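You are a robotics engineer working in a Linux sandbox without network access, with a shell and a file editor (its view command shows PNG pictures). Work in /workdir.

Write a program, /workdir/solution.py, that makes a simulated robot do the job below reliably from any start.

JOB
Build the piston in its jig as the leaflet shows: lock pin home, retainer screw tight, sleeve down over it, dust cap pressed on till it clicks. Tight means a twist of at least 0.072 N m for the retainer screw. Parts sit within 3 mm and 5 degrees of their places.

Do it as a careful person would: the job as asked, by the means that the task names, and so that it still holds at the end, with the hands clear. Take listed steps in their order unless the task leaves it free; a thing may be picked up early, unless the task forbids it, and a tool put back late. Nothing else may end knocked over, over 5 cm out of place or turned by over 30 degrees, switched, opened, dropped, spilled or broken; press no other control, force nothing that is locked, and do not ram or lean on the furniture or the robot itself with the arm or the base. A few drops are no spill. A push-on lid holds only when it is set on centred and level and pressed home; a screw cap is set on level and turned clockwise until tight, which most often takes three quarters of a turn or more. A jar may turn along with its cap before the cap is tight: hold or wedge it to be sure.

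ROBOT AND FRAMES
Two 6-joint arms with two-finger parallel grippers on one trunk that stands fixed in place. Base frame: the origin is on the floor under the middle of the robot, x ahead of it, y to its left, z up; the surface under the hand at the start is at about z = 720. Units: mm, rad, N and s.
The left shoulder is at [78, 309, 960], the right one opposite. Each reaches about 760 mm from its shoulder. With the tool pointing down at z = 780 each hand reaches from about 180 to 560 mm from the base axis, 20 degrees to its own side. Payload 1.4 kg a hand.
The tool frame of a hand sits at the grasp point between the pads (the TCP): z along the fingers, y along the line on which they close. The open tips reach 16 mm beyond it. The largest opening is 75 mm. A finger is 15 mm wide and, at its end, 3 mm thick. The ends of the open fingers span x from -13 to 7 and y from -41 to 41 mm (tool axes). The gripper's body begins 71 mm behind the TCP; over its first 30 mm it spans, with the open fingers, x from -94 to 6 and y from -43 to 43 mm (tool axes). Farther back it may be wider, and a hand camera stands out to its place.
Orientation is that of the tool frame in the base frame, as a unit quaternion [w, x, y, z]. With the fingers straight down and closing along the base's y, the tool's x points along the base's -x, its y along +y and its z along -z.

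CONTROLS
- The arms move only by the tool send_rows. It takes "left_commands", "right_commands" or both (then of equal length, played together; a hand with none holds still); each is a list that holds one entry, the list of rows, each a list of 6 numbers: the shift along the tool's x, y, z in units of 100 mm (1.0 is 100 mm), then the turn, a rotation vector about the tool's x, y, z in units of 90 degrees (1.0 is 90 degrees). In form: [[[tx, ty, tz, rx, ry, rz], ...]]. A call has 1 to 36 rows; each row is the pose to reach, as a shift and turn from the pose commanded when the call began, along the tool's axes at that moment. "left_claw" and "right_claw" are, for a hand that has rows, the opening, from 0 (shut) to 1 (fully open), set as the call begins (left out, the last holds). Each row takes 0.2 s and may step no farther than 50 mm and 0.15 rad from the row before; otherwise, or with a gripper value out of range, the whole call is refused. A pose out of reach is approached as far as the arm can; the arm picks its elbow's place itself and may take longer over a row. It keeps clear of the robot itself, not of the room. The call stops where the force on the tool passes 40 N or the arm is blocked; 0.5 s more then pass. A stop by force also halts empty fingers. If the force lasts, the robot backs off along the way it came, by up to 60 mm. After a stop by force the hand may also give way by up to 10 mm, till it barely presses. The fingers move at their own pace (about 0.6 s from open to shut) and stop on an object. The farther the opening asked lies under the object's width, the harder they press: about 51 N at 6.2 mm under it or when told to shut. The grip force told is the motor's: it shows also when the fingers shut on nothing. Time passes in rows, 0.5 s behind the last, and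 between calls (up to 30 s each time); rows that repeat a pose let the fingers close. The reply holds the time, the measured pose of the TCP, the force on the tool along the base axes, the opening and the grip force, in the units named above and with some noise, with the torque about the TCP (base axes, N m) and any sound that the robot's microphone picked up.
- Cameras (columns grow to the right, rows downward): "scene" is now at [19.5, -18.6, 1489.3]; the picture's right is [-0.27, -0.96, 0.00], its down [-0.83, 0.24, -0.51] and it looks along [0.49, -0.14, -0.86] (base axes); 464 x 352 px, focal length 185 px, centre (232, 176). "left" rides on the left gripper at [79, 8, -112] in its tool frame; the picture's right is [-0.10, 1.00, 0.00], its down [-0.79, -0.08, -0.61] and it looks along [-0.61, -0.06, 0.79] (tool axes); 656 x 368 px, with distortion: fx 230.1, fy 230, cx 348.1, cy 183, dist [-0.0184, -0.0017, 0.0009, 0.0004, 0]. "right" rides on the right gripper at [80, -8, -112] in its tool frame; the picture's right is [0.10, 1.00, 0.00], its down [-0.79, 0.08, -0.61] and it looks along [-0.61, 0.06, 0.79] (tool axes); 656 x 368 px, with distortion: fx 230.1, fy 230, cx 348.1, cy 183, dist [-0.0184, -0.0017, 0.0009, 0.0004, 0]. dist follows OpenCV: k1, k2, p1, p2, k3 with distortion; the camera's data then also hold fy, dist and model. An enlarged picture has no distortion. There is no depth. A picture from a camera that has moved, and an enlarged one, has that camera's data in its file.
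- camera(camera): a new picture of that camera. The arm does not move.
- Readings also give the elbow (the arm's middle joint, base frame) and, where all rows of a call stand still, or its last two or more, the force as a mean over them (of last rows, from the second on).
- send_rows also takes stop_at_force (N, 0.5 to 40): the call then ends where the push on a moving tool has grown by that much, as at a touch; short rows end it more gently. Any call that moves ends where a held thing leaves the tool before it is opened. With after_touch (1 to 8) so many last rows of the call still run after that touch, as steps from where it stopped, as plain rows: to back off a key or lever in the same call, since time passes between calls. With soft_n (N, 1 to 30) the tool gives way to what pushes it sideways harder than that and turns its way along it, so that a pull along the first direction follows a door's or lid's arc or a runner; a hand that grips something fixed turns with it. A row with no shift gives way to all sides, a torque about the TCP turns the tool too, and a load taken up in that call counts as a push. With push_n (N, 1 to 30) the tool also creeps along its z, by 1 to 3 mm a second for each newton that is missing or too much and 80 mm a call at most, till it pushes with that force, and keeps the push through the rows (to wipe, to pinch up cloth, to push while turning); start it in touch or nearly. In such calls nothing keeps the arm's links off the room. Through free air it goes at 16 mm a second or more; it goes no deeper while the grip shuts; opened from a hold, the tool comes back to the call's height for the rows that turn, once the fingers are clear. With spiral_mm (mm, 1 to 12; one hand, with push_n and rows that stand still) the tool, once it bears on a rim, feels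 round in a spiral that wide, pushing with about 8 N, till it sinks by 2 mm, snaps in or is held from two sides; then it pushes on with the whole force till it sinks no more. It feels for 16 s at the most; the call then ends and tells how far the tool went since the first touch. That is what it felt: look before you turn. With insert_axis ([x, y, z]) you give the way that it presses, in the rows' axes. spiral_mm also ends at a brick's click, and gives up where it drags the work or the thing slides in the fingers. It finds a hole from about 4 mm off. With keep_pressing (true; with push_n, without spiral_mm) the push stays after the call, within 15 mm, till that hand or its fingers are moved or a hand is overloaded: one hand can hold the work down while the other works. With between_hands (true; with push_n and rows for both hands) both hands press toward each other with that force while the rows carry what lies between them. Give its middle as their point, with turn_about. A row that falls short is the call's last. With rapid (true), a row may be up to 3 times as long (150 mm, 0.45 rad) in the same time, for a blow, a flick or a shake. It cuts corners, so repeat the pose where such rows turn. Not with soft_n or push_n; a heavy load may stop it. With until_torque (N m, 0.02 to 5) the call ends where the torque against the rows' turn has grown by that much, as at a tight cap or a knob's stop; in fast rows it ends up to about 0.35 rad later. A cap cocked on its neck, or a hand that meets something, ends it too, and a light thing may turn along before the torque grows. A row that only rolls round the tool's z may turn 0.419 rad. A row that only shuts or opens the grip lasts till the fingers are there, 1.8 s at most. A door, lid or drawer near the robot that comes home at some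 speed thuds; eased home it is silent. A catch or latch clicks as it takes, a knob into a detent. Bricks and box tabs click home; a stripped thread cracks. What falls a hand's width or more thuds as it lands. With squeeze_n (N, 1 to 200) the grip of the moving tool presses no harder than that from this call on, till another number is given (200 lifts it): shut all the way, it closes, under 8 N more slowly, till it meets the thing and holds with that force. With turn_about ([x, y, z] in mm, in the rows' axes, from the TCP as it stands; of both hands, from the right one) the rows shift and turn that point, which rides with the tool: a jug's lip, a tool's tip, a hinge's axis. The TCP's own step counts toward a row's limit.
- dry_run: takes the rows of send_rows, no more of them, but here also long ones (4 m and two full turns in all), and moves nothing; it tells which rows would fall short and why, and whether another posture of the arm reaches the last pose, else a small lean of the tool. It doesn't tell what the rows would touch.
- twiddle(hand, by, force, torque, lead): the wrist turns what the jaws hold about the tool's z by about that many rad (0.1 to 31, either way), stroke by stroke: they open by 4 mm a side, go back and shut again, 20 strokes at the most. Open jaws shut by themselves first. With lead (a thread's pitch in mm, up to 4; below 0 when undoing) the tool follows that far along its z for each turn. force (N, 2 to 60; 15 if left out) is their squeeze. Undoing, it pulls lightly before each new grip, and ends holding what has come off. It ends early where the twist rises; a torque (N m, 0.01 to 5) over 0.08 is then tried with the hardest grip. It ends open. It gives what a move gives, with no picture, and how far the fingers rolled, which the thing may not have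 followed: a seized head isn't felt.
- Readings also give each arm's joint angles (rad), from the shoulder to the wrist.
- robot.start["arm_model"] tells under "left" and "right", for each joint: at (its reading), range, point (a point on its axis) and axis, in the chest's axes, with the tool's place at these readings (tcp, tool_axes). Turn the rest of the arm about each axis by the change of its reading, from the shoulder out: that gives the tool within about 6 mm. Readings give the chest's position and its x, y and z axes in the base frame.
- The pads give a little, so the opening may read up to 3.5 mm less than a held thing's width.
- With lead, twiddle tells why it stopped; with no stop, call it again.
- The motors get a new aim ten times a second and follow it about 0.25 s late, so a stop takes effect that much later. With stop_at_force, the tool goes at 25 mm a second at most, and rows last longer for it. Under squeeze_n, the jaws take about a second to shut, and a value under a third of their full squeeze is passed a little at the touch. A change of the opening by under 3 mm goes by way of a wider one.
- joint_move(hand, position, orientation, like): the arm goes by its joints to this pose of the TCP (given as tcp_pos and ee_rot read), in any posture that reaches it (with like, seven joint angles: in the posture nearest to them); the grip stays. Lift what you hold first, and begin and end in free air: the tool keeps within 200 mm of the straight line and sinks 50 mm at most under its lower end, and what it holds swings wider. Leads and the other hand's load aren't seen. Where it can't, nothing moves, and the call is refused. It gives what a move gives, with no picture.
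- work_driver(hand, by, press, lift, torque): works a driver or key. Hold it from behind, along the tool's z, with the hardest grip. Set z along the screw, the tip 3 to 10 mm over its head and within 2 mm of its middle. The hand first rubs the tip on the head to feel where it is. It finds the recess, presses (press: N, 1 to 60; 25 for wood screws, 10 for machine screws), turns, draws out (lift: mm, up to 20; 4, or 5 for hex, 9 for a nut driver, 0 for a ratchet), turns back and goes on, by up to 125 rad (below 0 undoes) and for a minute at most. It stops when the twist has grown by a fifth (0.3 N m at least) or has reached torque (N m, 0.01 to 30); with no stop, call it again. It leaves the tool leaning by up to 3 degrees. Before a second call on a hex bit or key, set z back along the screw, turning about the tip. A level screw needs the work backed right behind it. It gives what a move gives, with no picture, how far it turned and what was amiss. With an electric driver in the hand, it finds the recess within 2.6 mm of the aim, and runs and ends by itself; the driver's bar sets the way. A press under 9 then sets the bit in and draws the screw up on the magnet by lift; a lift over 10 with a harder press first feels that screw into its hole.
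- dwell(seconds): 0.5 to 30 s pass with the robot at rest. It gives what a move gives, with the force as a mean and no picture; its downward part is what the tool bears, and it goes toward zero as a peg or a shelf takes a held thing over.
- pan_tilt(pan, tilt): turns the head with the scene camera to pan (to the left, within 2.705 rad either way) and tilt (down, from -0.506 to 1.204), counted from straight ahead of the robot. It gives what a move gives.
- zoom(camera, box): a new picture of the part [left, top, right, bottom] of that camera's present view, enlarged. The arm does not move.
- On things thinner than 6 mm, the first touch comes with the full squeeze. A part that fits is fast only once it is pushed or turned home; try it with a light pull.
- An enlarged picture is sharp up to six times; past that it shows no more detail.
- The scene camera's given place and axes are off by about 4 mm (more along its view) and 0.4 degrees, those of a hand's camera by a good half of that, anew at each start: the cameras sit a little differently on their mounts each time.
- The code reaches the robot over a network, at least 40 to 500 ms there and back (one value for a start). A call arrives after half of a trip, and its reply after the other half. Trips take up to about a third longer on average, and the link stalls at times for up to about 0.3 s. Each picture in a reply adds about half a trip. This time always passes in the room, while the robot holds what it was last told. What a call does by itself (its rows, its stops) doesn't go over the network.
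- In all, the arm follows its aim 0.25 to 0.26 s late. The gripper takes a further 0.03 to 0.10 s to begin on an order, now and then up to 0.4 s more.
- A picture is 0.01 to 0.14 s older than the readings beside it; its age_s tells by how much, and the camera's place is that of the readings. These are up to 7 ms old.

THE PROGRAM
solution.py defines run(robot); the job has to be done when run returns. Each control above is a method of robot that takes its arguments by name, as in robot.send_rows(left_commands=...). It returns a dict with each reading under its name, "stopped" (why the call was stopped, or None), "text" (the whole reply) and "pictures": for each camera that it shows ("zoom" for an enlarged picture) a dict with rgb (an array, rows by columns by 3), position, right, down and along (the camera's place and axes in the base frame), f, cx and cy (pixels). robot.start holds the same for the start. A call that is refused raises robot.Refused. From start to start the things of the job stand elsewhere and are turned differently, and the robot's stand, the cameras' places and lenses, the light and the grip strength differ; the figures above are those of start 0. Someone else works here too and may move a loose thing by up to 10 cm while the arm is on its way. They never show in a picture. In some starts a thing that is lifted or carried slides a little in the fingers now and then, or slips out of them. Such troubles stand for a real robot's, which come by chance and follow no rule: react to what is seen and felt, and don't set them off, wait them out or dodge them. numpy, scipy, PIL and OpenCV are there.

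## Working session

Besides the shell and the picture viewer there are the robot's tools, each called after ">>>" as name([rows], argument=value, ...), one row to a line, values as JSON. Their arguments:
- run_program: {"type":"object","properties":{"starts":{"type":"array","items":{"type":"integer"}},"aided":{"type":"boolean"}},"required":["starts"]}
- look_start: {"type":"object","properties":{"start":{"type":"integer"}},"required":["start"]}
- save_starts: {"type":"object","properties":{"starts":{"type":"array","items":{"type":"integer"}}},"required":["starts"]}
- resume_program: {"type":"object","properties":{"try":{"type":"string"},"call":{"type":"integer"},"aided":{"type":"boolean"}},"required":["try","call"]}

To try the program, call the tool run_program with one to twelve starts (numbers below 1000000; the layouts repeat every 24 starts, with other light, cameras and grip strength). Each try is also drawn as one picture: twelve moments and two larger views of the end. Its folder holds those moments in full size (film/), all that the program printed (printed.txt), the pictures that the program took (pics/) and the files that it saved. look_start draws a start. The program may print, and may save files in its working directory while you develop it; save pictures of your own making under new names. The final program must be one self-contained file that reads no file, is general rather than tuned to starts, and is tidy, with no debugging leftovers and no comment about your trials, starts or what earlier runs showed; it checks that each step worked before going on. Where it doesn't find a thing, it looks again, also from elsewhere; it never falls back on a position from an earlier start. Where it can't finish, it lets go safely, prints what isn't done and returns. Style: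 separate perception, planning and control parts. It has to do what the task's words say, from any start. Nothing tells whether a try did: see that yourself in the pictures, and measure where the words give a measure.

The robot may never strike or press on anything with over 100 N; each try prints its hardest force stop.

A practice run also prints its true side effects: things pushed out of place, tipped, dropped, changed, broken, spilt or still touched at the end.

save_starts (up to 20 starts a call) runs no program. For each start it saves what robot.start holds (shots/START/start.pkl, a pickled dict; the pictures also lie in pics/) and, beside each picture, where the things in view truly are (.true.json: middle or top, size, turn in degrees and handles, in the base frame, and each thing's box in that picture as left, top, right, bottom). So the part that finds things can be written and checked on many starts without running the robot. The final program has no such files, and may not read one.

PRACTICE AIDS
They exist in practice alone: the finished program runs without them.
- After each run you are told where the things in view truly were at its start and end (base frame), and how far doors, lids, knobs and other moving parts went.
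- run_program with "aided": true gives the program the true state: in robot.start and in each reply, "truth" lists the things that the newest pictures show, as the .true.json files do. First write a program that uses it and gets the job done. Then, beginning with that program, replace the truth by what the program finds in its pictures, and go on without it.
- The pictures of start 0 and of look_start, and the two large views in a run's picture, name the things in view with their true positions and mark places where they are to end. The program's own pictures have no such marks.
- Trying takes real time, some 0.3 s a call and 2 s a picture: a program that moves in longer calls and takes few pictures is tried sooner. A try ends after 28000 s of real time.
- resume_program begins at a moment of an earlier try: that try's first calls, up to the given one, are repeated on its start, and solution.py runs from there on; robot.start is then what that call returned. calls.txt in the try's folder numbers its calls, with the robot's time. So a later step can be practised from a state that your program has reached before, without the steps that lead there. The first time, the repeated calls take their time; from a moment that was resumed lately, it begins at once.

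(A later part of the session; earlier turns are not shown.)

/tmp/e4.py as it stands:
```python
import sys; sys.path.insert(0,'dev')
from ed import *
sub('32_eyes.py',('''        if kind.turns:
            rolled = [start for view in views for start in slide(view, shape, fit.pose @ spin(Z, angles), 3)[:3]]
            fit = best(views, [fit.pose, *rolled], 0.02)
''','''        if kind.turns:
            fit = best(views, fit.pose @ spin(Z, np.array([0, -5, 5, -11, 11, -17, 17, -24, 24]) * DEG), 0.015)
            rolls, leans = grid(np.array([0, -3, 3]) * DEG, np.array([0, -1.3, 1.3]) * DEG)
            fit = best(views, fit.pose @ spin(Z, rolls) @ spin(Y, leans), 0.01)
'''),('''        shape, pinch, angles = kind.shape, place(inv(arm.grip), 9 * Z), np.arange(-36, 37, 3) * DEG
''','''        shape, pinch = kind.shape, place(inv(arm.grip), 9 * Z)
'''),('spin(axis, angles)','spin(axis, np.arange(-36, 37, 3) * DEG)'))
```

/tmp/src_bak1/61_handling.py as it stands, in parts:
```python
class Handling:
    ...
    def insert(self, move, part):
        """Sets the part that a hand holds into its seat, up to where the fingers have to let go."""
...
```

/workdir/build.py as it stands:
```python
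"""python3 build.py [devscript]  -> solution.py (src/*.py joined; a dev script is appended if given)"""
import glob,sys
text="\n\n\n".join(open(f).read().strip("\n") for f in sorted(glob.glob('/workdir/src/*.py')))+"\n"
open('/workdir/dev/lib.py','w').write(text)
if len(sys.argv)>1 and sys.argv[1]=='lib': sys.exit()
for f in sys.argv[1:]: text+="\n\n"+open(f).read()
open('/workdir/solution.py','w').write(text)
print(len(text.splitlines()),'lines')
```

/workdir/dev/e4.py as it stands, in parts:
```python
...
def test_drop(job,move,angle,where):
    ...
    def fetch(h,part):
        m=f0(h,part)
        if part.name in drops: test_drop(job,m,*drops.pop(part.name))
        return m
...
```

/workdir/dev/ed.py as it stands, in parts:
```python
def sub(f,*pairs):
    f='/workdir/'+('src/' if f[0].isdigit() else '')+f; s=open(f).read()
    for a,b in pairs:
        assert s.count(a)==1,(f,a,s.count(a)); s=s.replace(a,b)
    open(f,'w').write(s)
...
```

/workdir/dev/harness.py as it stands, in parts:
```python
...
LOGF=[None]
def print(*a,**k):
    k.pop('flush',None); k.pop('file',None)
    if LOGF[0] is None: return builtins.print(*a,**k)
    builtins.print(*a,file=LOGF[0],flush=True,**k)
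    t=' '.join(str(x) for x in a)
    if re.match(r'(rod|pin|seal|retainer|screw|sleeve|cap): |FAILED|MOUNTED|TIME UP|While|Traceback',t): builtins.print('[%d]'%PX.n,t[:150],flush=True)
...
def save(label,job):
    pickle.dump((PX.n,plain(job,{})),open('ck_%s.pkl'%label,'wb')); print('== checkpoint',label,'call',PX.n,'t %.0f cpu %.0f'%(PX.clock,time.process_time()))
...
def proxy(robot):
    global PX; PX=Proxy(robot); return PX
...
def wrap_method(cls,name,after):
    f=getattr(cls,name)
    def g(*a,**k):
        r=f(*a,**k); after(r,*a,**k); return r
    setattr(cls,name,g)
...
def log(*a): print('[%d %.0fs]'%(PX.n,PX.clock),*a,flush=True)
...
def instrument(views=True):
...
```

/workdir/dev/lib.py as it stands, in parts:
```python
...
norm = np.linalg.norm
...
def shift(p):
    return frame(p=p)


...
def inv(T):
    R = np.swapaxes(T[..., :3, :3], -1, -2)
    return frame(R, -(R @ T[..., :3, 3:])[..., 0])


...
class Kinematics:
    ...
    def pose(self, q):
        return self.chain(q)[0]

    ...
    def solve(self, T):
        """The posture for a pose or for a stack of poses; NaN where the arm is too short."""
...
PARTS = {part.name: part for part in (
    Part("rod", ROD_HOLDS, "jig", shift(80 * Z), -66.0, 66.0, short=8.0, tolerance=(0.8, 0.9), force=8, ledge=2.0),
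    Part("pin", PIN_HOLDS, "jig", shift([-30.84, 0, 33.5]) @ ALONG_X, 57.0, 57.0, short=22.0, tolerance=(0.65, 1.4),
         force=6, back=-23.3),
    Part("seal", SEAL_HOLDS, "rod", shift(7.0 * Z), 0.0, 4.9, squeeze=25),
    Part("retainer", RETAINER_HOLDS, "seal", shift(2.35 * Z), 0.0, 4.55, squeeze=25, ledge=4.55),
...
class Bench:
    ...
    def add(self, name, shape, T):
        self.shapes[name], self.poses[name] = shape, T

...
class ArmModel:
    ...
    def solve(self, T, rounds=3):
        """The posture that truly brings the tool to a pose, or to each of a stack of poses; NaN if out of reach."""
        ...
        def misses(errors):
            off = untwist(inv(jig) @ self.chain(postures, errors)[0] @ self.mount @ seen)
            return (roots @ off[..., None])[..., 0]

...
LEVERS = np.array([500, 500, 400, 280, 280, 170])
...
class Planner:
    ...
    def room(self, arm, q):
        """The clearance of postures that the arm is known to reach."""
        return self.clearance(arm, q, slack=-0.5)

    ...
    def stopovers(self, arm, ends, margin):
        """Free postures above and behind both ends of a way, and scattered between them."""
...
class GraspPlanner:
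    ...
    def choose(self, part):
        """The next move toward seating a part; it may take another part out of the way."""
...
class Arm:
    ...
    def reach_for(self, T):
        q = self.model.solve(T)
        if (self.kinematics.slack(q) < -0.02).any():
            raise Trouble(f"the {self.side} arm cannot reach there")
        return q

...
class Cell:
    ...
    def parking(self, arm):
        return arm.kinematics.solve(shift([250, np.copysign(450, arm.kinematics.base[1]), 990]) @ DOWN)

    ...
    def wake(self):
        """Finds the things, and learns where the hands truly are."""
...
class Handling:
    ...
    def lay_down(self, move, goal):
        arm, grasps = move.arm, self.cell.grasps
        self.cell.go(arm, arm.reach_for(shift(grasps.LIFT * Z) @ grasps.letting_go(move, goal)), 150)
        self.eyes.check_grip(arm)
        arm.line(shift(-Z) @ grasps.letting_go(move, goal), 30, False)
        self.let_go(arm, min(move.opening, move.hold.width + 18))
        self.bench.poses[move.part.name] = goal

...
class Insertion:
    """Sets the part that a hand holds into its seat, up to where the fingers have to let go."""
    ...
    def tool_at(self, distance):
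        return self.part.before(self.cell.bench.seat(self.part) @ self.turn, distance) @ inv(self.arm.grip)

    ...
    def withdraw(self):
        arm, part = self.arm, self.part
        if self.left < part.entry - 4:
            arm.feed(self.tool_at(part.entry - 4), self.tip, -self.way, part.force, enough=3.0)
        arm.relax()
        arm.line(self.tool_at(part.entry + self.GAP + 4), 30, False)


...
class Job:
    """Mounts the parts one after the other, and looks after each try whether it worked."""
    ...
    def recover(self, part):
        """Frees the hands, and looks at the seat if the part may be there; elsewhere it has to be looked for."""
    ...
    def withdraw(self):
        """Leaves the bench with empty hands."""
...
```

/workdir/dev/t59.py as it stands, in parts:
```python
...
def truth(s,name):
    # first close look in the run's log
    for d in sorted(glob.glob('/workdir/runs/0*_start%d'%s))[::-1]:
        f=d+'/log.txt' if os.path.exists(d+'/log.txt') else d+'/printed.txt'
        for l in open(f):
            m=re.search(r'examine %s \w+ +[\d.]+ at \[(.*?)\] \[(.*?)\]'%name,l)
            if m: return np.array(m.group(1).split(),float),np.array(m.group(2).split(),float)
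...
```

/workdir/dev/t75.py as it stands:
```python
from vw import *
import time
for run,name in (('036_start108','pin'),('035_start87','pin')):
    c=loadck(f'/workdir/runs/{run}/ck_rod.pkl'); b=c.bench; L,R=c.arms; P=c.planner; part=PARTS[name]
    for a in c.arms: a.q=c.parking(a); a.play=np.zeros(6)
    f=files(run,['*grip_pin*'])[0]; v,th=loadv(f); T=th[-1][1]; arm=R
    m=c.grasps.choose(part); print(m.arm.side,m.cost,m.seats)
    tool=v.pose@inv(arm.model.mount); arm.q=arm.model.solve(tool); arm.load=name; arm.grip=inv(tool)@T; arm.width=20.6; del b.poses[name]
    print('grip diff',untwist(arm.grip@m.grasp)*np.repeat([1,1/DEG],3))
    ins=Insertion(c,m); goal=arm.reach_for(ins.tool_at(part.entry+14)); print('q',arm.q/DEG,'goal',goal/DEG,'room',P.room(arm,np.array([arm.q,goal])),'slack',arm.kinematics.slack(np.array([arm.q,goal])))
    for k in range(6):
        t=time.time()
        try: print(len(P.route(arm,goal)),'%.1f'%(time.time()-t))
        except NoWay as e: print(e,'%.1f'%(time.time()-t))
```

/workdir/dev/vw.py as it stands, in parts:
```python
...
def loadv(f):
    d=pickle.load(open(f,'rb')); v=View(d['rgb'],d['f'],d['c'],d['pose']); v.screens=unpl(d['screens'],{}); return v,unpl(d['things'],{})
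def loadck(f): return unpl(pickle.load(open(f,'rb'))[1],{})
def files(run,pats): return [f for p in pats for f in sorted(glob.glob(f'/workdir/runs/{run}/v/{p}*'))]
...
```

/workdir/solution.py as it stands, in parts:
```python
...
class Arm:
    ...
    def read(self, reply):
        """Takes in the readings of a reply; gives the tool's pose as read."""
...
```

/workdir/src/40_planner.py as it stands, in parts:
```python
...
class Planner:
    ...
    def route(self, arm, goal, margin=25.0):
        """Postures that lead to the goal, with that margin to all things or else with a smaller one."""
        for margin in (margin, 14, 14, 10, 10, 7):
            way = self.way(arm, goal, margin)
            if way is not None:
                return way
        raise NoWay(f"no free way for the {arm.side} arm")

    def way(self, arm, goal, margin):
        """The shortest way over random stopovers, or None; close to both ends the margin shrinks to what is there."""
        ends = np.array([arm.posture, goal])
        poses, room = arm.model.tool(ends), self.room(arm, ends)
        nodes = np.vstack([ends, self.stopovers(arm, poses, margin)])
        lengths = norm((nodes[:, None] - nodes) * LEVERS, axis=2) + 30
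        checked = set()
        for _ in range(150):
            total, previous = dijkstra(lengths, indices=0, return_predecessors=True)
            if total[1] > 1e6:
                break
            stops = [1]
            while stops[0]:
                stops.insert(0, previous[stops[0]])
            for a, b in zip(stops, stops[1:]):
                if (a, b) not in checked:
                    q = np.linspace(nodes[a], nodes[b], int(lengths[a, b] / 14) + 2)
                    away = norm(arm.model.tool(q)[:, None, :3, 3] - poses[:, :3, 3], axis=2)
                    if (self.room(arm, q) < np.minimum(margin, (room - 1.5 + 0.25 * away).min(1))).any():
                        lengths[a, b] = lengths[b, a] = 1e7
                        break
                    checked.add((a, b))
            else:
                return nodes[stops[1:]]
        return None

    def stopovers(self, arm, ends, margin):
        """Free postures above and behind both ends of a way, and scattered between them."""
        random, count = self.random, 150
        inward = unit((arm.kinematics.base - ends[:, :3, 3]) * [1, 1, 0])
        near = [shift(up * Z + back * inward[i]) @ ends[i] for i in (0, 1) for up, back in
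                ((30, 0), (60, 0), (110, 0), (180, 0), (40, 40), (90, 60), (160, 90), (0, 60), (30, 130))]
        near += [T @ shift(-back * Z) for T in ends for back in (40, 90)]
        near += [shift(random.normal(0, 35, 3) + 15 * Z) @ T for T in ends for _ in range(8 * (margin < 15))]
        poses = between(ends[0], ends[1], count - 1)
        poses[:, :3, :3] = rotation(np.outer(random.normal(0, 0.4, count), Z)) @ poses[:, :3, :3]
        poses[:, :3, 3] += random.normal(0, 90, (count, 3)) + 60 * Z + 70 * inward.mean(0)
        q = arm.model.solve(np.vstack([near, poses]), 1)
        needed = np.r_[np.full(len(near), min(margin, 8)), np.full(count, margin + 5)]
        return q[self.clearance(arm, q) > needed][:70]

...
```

```bash
cd /workdir/dev; cat > t76.py <<'E'
from vw import *
import time
for run,name in (('036_start108','pin'),):
    c=loadck(f'/workdir/runs/{run}/ck_rod.pkl'); b=c.bench; L,R=c.arms; P=c.planner; part=PARTS[name]
    for a in c.arms: a.q=c.parking(a); a.play=np.zeros(6)
    f=files(run,['*grip_pin*'])[0]; v,th=loadv(f); T=th[-1][1]; arm=R
    m=c.grasps.choose(part); print(m.arm.side,m.cost,m.seats)
    tool=v.pose@inv(arm.model.mount); arm.q=arm.model.solve(tool); arm.load=name; arm.grip=inv(tool)@T; arm.width=20.6; del b.poses[name]
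    ins=Insertion(c,m); goal=arm.reach_for(ins.tool_at(part.entry+14))
    ends=np.array([arm.posture,goal]); poses,room=arm.model.tool(ends),P.room(arm,ends); print(poses)
    print({k:np.round(v[:3,3]) for k,v in b.poses.items()})
    for margin in (25,14):
        nodes=np.vstack([ends,P.stopovers(arm,poses,margin)]); print(margin,len(nodes))
        def free(a,b):
            q=np.linspace(nodes[a],nodes[b],int((norm((nodes[a]-nodes[b])*LEVERS)+30)/14)+2)
            away=norm(arm.model.tool(q)[:,None,:3,3]-poses[:,:3,3],axis=2)
            return (P.room(arm,q)-np.minimum(margin,(room-1.5+.25*away).min(1))).min()
        for k in range(2,len(nodes)):
            print(k,np.round(arm.model.tool(nodes[k])[:3,3]),'room %.0f'%P.room(arm,nodes[k])[0],'from start %.1f to goal %.1f'%(free(0,k),free(k,1)))
E
python3 t76.py
```

```text
right 9.818376076795252 True
[[[  -0.1    -0.97    0.24  637.88]
  [  -0.92    0.18    0.36 -185.59]
  [  -0.39   -0.18   -0.9   774.41]
  [   0.      0.      0.      1.  ]]

 [[  -0.88   -0.      0.48  363.93]
  [   0.24    0.87    0.44 -157.88]
  [  -0.42    0.5    -0.76  760.94]
  [   0.      0.      0.      1.  ]]]
{'leaflet': array([ 717., -199.,  720.]), 'jig': array([ 483., -154.,  720.]), 'stand': array([ 565., -407.,  720.]), 'driver': array([ 565., -407.,  738.]), 'board': array([ 409., -404.,  720.]), 'fork': array([546.,  49., 720.]), 'rest': array([430.,   8., 720.]), 'cap': array([561., 176., 720.]), 'sleeve': array([ 338., -113.,  720.]), 'seal': array([ 396., -382.,  742.]), 'retainer': array([ 434., -455.,  741.]), 'screw': array([ 370., -254.,  732.]), 'rod': array([ 483., -154.,  800.])}
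25 69
2 [ 638. -186.  804.] room 34 from start 6.0 to goal -50.8
3 [ 638. -186.  837.] room 37 from start 6.0 to goal -50.5
4 [ 598. -194.  814.] room 38 from start 6.0 to goal -50.5
5 [ 579. -198.  864.] room 35 from start 6.0 to goal -48.6
6 [ 549. -204.  934.] room 59 from start 6.0 to goal -37.1
7 [ 579. -198.  774.] room 33 from start 6.0 to goal -51.3
8 [ 510. -211.  804.] room 9 from start -16.4 to goal -49.1
9 [ 364. -158.  791.] room 10 from start -41.8 to goal -4.7
10 [ 364. -158.  821.] room 22 from start -32.4 to goal -4.2
11 [ 364. -158.  871.] room 28 from start 3.0 to goal -6.9
12 [ 364. -158.  941.] room 60 from start 6.0 to goal -17.5
13 [ 282. -197.  921.] room 49 from start 6.0 to goal -23.5
14 [ 628. -200.  810.] room 32 from start 6.0 to goal -50.7
15 [ 616. -218.  855.] room 14 from start -11.3 to goal -49.8
16 [473. -89. 864.] room 53 from start 6.0 to goal -24.7
17 [ 508. -236.  896.] room 60 from start 6.0 to goal -35.6
18 [ 619. -174.  860.] room 55 from start 6.0 to goal -50.3
19 [ 492. -237.  876.] room 46 from start -10.7 to goal -37.1
20 [ 589. -213.  869.] room 39 from start 6.0 to goal -49.7
21 [ 497. -254.  948.] room 60 from start 6.0 to goal -37.1
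22 [ 556. -203.  898.] room 32 from start 4.5 to goal -41.1
23 [ 618. -147.  827.] room 47 from start 6.0 to goal -50.2
24 [ 614. -163.  911.] room 49 from start 6.0 to goal -47.5
25 [525. -82. 914.] room 60 from start 6.0 to goal -32.9
26 [ 383. -284.  809.] room 46 from start 6.0 to goal -17.7
27 [ 557. -243. 1021.] room 60 from start 0.5 to goal -36.8
28 [415.  -5. 908.] room 60 from start 6.0 to goal -22.5
29 [ 525. -264.  838.] room 60 from start 5.7 to goal -39.5
30 [ 354. -352.  892.] room 60 from start -57.5 to goal -14.2
31 [ 478. -281.  886.] room 60 from start -11.3 to goal -31.4
32 [ 543. -187.  852.] room 33 from start 6.0 to goal -47.9
33 [ 587. -148.  800.] room 54 from start 6.0 to goal -51.3
34 [ 435. -267.  884.] room 60 from start -19.3 to goal -30.9
35 [511. -80. 854.] room 58 from start 6.0 to goal -32.7
36 [ 371. -269. 1026.] room 60 from start -6.9 to goal -28.8
37 [ 365. -303.  849.] room 41 from start -17.9 to goal -15.7
38 [ 414. -247.  866.] room 55 from start 3.3 to goal -25.6
39 [ 465. -225.  907.] room 60 from start 4.3 to goal -35.1
40 [ 532. -100.  875.] room 60 from start 6.0 to goal -35.6
41 [ 474. -127.  976.] room 60 from start 6.0 to goal -34.5
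42 [ 504. -306.  990.] room 60 from start -50.7 to goal -38.3
43 [ 403. -107.  846.] room 60 from start -10.3 to goal -15.1
44 [ 536. -273.  907.] room 55 from start 3.6 to goal -34.0
45 [ 287. -167.  864.] room 60 from start -25.4 to goal -23.7
46 [ 311. -217.  931.] room 60 from start 6.0 to goal 1.5
47 [ 353. -274.  876.] room 35 from start -8.6 to goal -11.1
48 [ 346. -342.  929.] room 60 from start -45.9 to goal -20.1
49 [ 458. -209.  886.] room 60 from start 6.0 to goal -33.9
50 [ 406. -145.  842.] room 44 from start -23.7 to goal -16.8
51 [ 502. -214.  945.] room 60 from start 6.0 to goal -35.6
52 [ 389. -337.  812.] room 47 from start -34.3 to goal -18.8
53 [ 575. -152. 1012.] room 60 from start 6.0 to goal -37.8
54 [ 461. -153.  903.] room 60 from start 6.0 to goal -32.2
55 [ 354. -181.  853.] room 36 from start -1.2 to goal 0.7
56 [467. -13. 927.] room 60 from start 6.0 to goal -30.2
57 [381. -34. 790.] room 40 from start -6.9 to goal -17.2
58 [ 338. -162.  971.] room 60 from start 6.0 to goal -14.1
59 [ 378. -101.  903.] room 60 from start 6.0 to goal -13.4
60 [ 389. -307.  880.] room 60 from start -34.6 to goal -24.8
61 [ 343. -230.  858.] room 60 from start -9.9 to goal 1.5
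62 [ 512. -168.  865.] room 38 from start 6.0 to goal -37.1
63 [ 392. -171.  979.] room 60 from start 6.0 to goal -25.3
64 [ 385. -193.  895.] room 60 from start 3.6 to goal -11.0
65 [ 340. -171.  915.] room 60 from start 6.0 to goal -2.9
66 [363.  -5. 889.] room 37 from start 6.0 to goal -17.4
67 [ 313. -396.  933.] room 60 from start -45.1 to goal -17.6
68 [ 384. -139.  889.] room 59 from start 6.0 to goal -16.3
14 72
2 [ 638. -186.  804.] room 34 from start 17.0 to goal -39.8
3 [ 638. -186.  837.] room 37 from start 17.0 to goal -39.5
4 [ 598. -194.  814.] room 38 from start 17.0 to goal -39.5
5 [ 579. -198.  864.] room 35 from start 17.0 to goal -38.4
6 [ 549. -204.  934.] room 59 from start 17.0 to goal -35.6
7 [ 579. -198.  774.] room 33 from start 17.0 to goal -40.3
8 [ 510. -211.  804.] room 9 from start -5.4 to goal -38.6
9 [ 364. -158.  791.] room 10 from start -30.8 to goal -4.7
10 [ 364. -158.  821.] room 22 from start -21.4 to goal -4.2
11 [ 364. -158.  871.] room 28 from start 14.0 to goal -5.3
12 [ 364. -158.  941.] room 60 from start 17.0 to goal -10.9
13 [ 282. -197.  921.] room 49 from start 17.0 to goal -12.5
14 [ 628. -200.  810.] room 32 from start 17.0 to goal -39.7
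15 [ 616. -218.  855.] room 14 from start -0.3 to goal -38.8
16 [ 643. -170.  770.] room 24 from start 10.0 to goal -40.9
17 [ 630. -129.  769.] room 28 from start 13.8 to goal -39.9
18 [ 600. -160.  778.] room 37 from start 17.0 to goal -40.1
19 [ 610. -178.  753.] room 11 from start -2.7 to goal -40.1
20 [ 646. -215.  808.] room 24 from start 10.1 to goal -39.7
21 [ 385. -165.  829.] room 9 from start -18.4 to goal -11.8
22 [ 404. -230.  821.] room 43 from start 15.6 to goal -19.9
23 [ 368. -172.  789.] room 10 from start -31.1 to goal -3.5
24 [ 375. -131.  853.] room 33 from start -3.8 to goal -8.4
25 [ 439. -240.  779.] room 24 from start -34.1 to goal -9.3
26 [ 533. -157.  887.] room 60 from start 17.0 to goal -34.8
27 [ 611. -205.  929.] room 60 from start 17.0 to goal -38.5
28 [474. -95. 882.] room 60 from start 17.0 to goal -31.7
29 [ 506. -186.  865.] room 38 from start 17.0 to goal -34.3
30 [ 630. -181.  840.] room 35 from start 16.1 to goal -39.6
31 [ 513. -272.  837.] room 60 from start -0.2 to goal -37.4
32 [ 605. -169.  813.] room 60 from start 17.0 to goal -39.2
33 [ 496. -230.  866.] room 57 from start 17.0 to goal -33.0
34 [ 597. -239.  909.] room 60 from start 17.0 to goal -38.2
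35 [ 402. -305.  992.] room 60 from start -11.1 to goal -22.5
36 [ 382. -245.  787.] room 34 from start -23.5 to goal 1.5
37 [468. -88. 924.] room 60 from start 17.0 to goal -27.6
38 [583. -78. 852.] room 60 from start 17.0 to goal -35.7
39 [ 430. -301.  883.] room 60 from start -23.0 to goal -25.7
40 [ 457. -140.  935.] room 60 from start 17.0 to goal -26.3
41 [ 519. -333.  965.] room 39 from start -19.3 to goal -33.1
42 [ 590. -181.  854.] room 60 from start 17.0 to goal -38.8
43 [ 628. -116.  762.] room 21 from start 7.1 to goal -40.2
44 [ 526. -107.  878.] room 60 from start 17.0 to goal -37.4
45 [ 420. -233.  933.] room 60 from start 17.0 to goal -25.3
46 [ 506. -252.  844.] room 40 from start -8.6 to goal -38.8
47 [ 395. -110.  920.] room 60 from start 17.0 to goal -15.4
48 [ 564. -245.  891.] room 38 from start 1.2 to goal -37.9
49 [ 600. -219.  856.] room 46 from start 17.0 to goal -38.8
50 [ 578. -239.  777.] room 37 from start 16.0 to goal -38.1
51 [ 473. -223.  842.] room 24 from start 9.4 to goal -33.0
52 [ 540. -236.  877.] room 60 from start 17.0 to goal -35.5
53 [ 441. -193.  917.] room 60 from start 17.0 to goal -25.8
54 [540. -97. 863.] room 60 from start 17.0 to goal -34.2
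55 [ 555. -226.  829.] room 55 from start 15.5 to goal -38.8
56 [ 380. -295.  888.] room 60 from start -9.4 to goal -16.2
57 [ 375. -342.  797.] room 33 from start -15.1 to goal -11.5
58 [ 401. -177.  898.] room 60 from start 17.0 to goal -18.6
59 [ 557. -292.  821.] room 24 from start 9.8 to goal -37.5
60 [ 584. -174.  765.] room 24 from start 9.7 to goal -40.2
61 [ 565. -242.  963.] room 60 from start 16.8 to goal -35.0
62 [ 529. -132.  923.] room 60 from start 17.0 to goal -33.1
63 [ 478. -185.  932.] room 60 from start 17.0 to goal -28.2
64 [471. -70. 942.] room 60 from start 17.0 to goal -28.3
65 [ 432. -243.  889.] room 60 from start 15.5 to goal -24.9
66 [584. -84. 809.] room 34 from start 15.9 to goal -38.3
67 [ 413. -234.  920.] room 60 from start 13.4 to goal -22.7
68 [ 352. -244.  890.] room 53 from start 13.4 to goal -6.0
69 [ 608. -107.  855.] room 40 from start 17.0 to goal -38.3
70 [555. -43. 887.] room 60 from start 17.0 to goal -33.1
71 [ 377. -310.  939.] room 60 from start -3.9 to goal -19.3
```

```bash
cd /workdir; python3 - <<'E'
import sys; sys.path.insert(0,'dev')
from ed import *
sub('40_planner.py',
('''        for margin in (margin, 14, 14, 10, 10, 7):
            way = self.way(arm, goal, margin)
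''','''        for margin, widening in ((margin, 0.25), (14, 0.25), (14, 0.1), (14, 0.05), (11, 0.02), (11, 0.02)):
            way = self.way(arm, goal, margin, widening)
'''),
('''    def way(self, arm, goal, margin):
        """The shortest way over random stopovers, or None; close to both ends the margin shrinks to what is there."""
''','''    def way(self, arm, goal, margin, widening):
        """The shortest way over random stopovers, or None. From the room at both ends it widens to the margin."""
'''),
('room - 1.5 + 0.25 * away','room - 1.5 + widening * away'),
('''        near += [shift(random.normal(0, 35, 3) + 15 * Z) @ T for T in ends for _ in range(8 * (margin < 15))]
''','''        near += [shift(random.normal(0, 35, 3) + 30 * Z) @ T for T in ends for _ in range(10)]
'''),
('''[:70]''','''[:80]'''))
E
python3 build.py lib; cd dev; time python3 t75.py
```

```text
right 9.818376076795252 True
grip diff [ 0.06 -0.17 -1.1   0.23 -0.18  0.36]
q [  9.79  67.58 -42.97 -43.72  20.91  69.19] goal [  12.91   23.69   61.04 -122.83   21.2   -26.41] room [31.02  7.04] slack [0.45 0.42]
2 16.1
3 16.1
3 17.4
3 11.0
2 21.5
3 18.8
right 4.8295587418912564 True
grip diff [-0.51 -0.36  0.83  0.5   3.13  0.14]
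q [ 33.98  60.21 -26.84 -54.71  -3.17 -12.33] goal [ 39.18  25.13  43.51 -94.53 -18.25 -36.56] room [18.25 10.35] slack [0.73 0.72]
2 7.8
2 5.9
2 5.8
3 7.1
2 1.2
2 6.1
real	2m17.792s
user	2m17.217s
sys	0m0.724s
```

```bash
cd /workdir; cat > dev/e5.py <<'E'
START=int(os.getcwd().split('start')[-1]) if 'start' in os.getcwd() else -1
PLAN={120:[('rod',(None,'board')),('cap',None),('seal',(10,'board'))],
      121:[('pin',(None,'board')),('sleeve',None),('screw',(None,'plate'))],
      122:[('rod',(None,'plate')),('retainer',(10,'plate')),('cap',(10,'plate'))],
      123:[('pin',(None,'plate')),('sleeve',(70,'way')),('screw',None)]}
E
sed -n '/^def test_drop/,/raise Trouble..test drop/p' dev/e4.py >> dev/e5.py; cat >> dev/e5.py <<'E'
def run(robot):
    LOGF[0]=open('log.txt','w'); px=proxy(robot); job=Job(px); instrument(); t0=time.time()
    wrap_method(Eyes,'examine',lambda r,e,arm,name,**k: k and log('   truth',[(t['name'],t.get('middle'),t.get('turn')) for t in PX.truth.values() if name in t['name']]))
    try:
        job.cell.wake(); save('woken',job.cell)
        for name,drop in PLAN[START]:
            part=PARTS[name]; forced=False
            for k in range(5):
                try:
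                    if k: job.recover(part)
                    if not drop and not forced: job.handling.misses[name]=3; forced=True
                    m=job.handling.fetch(part)
                    if drop: d,drop=drop,None; test_drop(job,m,*d)
                    print('FETCHED',name,'real %.0f'%(time.time()-t0)); job.handling.lay_down(m,job.handling.origin); break
                except job.troubles as t: print(name,t)
        job.withdraw()
    except TimeUp: print('TIME UP')
    except Exception: print(traceback.format_exc()); builtins.print(traceback.format_exc()[-900:])
E
python3 build.py dev/harness.py dev/e5.py; grep -n "SWEEP" dev/harness.py
```

```text
3151 lines
148:    wrap_method(GraspPlanner,'choose_sweep',lambda r,g,part: log('SWEEP',part.name,*([r[0].side,'from',r[1][:3,3],'way',(r[2]-r[1])[:3,3],'z',r[1][:3,2]] if r else [None])))
```

>>> run_program(starts=[120,121,122,123])

```text
start 120: the program ran to its end; ended at 670 s after 243 calls; force stops 0; side effects: none; picture: runs/039_start120/film.png
truly, at the start (base frame, mm): piston rod middle [392.0, -110.0, 741.0], turned 134.0 degrees; lock pin middle [450.0, 129.0, 729.0], turned -172.0 degrees; cup seal middle [421.0, -346.0, 745.0], turned -57.0 degrees; cup retainer middle [465.0, -413.0, 745.0], turned -57.0 degrees; flanged sleeve middle [620.0, 140.0, 746.0], turned -94.0 degrees; retainer screw middle [528.0, -54.0, 728.0], turned 20.0 degrees; dust cap middle [557.0, 221.0, 730.0], turned 96.0 degrees; white seal board middle [435.0, -367.0, 733.0], turned -57.0 degrees; electric cross screwdriver middle [599.0, -400.0, 879.0], turned -90.0 degrees
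truly, at the end (base frame, mm): piston rod middle [346.0, -157.0, 736.0], turned 121.0 degrees; lock pin middle [450.0, 129.0, 729.0], turned -172.0 degrees; cup seal middle [488.0, -357.0, 733.0], turned -68.0 degrees; cup retainer middle [465.0, -413.0, 745.0], turned -57.0 degrees; flanged sleeve middle [620.0, 140.0, 746.0], turned -94.0 degrees; retainer screw middle [528.0, -54.0, 728.0], turned 20.0 degrees; dust cap middle [522.0, 213.0, 730.0], turned 96.0 degrees; white seal board middle [435.0, -367.0, 733.0], turned -57.0 degrees; electric cross screwdriver middle [599.0, -400.0, 879.0], turned -90.0 degrees; way bar (green end pushed in: it drives in; red: o middle [594.0, -400.0, 828.0], slid to 5.0 (shut -5.0, open 5.0)
truly, parts that move: way bar (green end pushed in: it drives in; red: o slides from -5 (shut) to 5 (open) mm: 5 at the start, 5 to 5 on the way, 5 at the end; electric cross screwdriver shaft turns from 0 (shut) to 360 (open) degrees: -0 at the start, -0 to -0 on the way, -0 at the end

start 121: the program ran to its end; ended at 1281 s after 428 calls; force stops 0; side effects: none; picture: runs/039_start121/film.png
truly, at the start (base frame, mm): piston rod middle [454.0, -198.0, 736.0], turned 14.0 degrees; lock pin middle [430.0, -258.0, 729.0], turned 67.0 degrees; cup seal middle [465.0, -397.0, 745.0], turned -69.0 degrees; cup retainer middle [493.0, -472.0, 745.0], turned -69.0 degrees; flanged sleeve middle [462.0, 113.0, 746.0], turned -157.0 degrees; dust cap middle [430.0, -25.0, 730.0], turned 72.0 degrees; white seal board middle [474.0, -420.0, 733.0], turned -69.0 degrees; electric cross screwdriver middle [649.0, -450.0, 879.0], turned -90.0 degrees; piston fork middle [630.0, 0.0, 758.0], turned -90.0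 degrees; way bar (green end pushed in: it drives in; red: o middle [644.0, -450.0, 828.0], slid to 5.0 (shut -5.0, open 5.0)
truly, at the end (base frame, mm): piston rod middle [335.0, -129.0, 736.0], turned 121.0 degrees; lock pin middle [386.0, -225.0, 729.0], turned -2.0 degrees; cup seal middle [465.0, -397.0, 745.0], turned -70.0 degrees; cup retainer middle [529.0, -452.0, 736.0], turned -93.0 degrees; flanged sleeve middle [469.0, 152.0, 746.0], turned -154.0 degrees; retainer screw middle [456.0, -183.0, 723.0], turned -33.0 degrees; dust cap middle [430.0, -25.0, 730.0], turned 72.0 degrees; white seal board middle [473.0, -420.0, 733.0], turned -70.0 degrees; electric cross screwdriver middle [649.0, -450.0, 879.0], turned -90.0 degrees; way bar (green end pushed in: it drives in; red: o middle [644.0, -450.0, 828.0], slid to 5.0 (shut -5.0, open 5.0)
truly, parts that move: way bar (green end pushed in: it drives in; red: o slides from -5 (shut) to 5 (open) mm: 5 at the start, 5 to 5 on the way, 5 at the end; electric cross screwdriver shaft turns from 0 (shut) to 360 (open) degrees: -0 at the start, -0 to -0 on the way, -0 at the end

start 122: the program ran to its end; ended at 967 s after 311 calls; force stops 0; side effects: none; picture: runs/039_start122/film.png
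truly, at the start (base frame, mm): piston rod middle [633.0, -2.0, 741.0], turned 125.0 degrees; lock pin middle [550.0, 127.0, 729.0], turned 91.0 degrees; cup seal middle [412.0, -380.0, 745.0], turned -120.0 degrees; cup retainer middle [372.0, -449.0, 745.0], turned -120.0 degrees; flanged sleeve middle [540.0, 279.0, 746.0], turned -120.0 degrees; retainer screw middle [427.0, -265.0, 728.0], turned -9.0 degrees; dust cap middle [248.0, -12.0, 730.0], turned -77.0 degrees; electric cross screwdriver middle [549.0, -400.0, 879.0], turned -90.0 degrees; white seal board middle [400.0, -401.0, 733.0], turned -120.0 degrees; electric cross screwdriver shaft middle [550.0, -400.0, 775.0], turned to -0.0 degrees (shut 0.0, open 360.0); piston fork middle [530.0, 50.0, 758.0], turned -90.0 degrees
truly, at the end (base frame, mm): piston rod middle [299.0, -141.0, 736.0], turned 59.0 degrees; lock pin middle [550.0, 127.0, 729.0], turned 91.0 degrees; cup seal middle [412.0, -380.0, 745.0], turned -120.0 degrees; cup retainer middle [483.0, -252.0, 724.0], turned -152.0 degrees; flanged sleeve middle [540.0, 279.0, 746.0], turned -120.0 degrees; retainer screw middle [427.0, -265.0, 728.0], turned -9.0 degrees; dust cap middle [438.0, -75.0, 737.0], turned -104.0 degrees; white seal board middle [400.0, -401.0, 733.0], turned -120.0 degrees; electric cross screwdriver middle [549.0, -400.0, 879.0], turned -90.0 degrees; way bar (green end pushed in: it drives in; red: o middle [544.0, -400.0, 828.0], slid to 5.0 (shut -5.0, open 5.0); electric cross screwdriver shaft middle [550.0, -400.0, 775.0], turned to -0.0 degrees (shut 0.0, open 360.0)
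truly, parts that move: electric cross screwdriver shaft turns from 0 (shut) to 360 (open) degrees: -0 at the start, -0 to -0 on the way, -0 at the end; way bar (green end pushed in: it drives in; red: o slides from -5 (shut) to 5 (open) mm: 5 at the start, 5 to 5 on the way, 5 at the end

start 123: the program ran to its end; ended at 860 s after 347 calls; force stops 0; side effects: none; picture: runs/039_start123/film.png
truly, at the start (base frame, mm): piston rod middle [428.0, 29.0, 739.0], turned -142.0 degrees; lock pin middle [393.0, -13.0, 729.0], turned 160.0 degrees; cup seal middle [458.0, -172.0, 745.0], turned -82.0 degrees; cup retainer middle [469.0, -251.0, 745.0], turned -82.0 degrees; flanged sleeve middle [315.0, 54.0, 746.0], turned 95.0 degrees; retainer screw middle [298.0, -9.0, 728.0], turned -170.0 degrees; dust cap middle [627.0, 117.0, 730.0], turned -73.0 degrees; white seal board middle [461.0, -196.0, 733.0], turned -82.0 degrees; piston fork middle [580.0, 250.0, 758.0], turned -90.0 degrees; electric cross screwdriver middle [599.0, -200.0, 879.0], turned -90.0 degrees; way bar (green end pushed in: it drives in; red: o middle [594.0, -200.0, 828.0], slid to 5.0 (shut -5.0, open 5.0)
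truly, at the end (base frame, mm): piston rod middle [429.0, 61.0, 736.0], turned -157.0 degrees; lock pin middle [385.0, -18.0, 729.0], turned 26.0 degrees; cup seal middle [458.0, -172.0, 745.0], turned -82.0 degrees; cup retainer middle [469.0, -251.0, 745.0], turned -82.0 degrees; flanged sleeve middle [337.0, 89.0, 749.0], turned 151.0 degrees; retainer screw middle [304.0, -18.0, 723.0], turned -178.0 degrees; dust cap middle [627.0, 117.0, 730.0], turned -73.0 degrees; white seal board middle [461.0, -196.0, 733.0], turned -82.0 degrees; electric cross screwdriver middle [599.0, -200.0, 879.0], turned -90.0 degrees; way bar (green end pushed in: it drives in; red: o middle [594.0, -200.0, 828.0], slid to 5.0 (shut -5.0, open 5.0)
truly, parts that move: way bar (green end pushed in: it drives in; red: o slides from -5 (shut) to 5 (open) mm: 5 at the start, 5 to 5 on the way, 5 at the end; electric cross screwdriver shaft turns from 0 (shut) to 360 (open) degrees: -0 at the start, -0 to -0 on the way, -0 at the end
```

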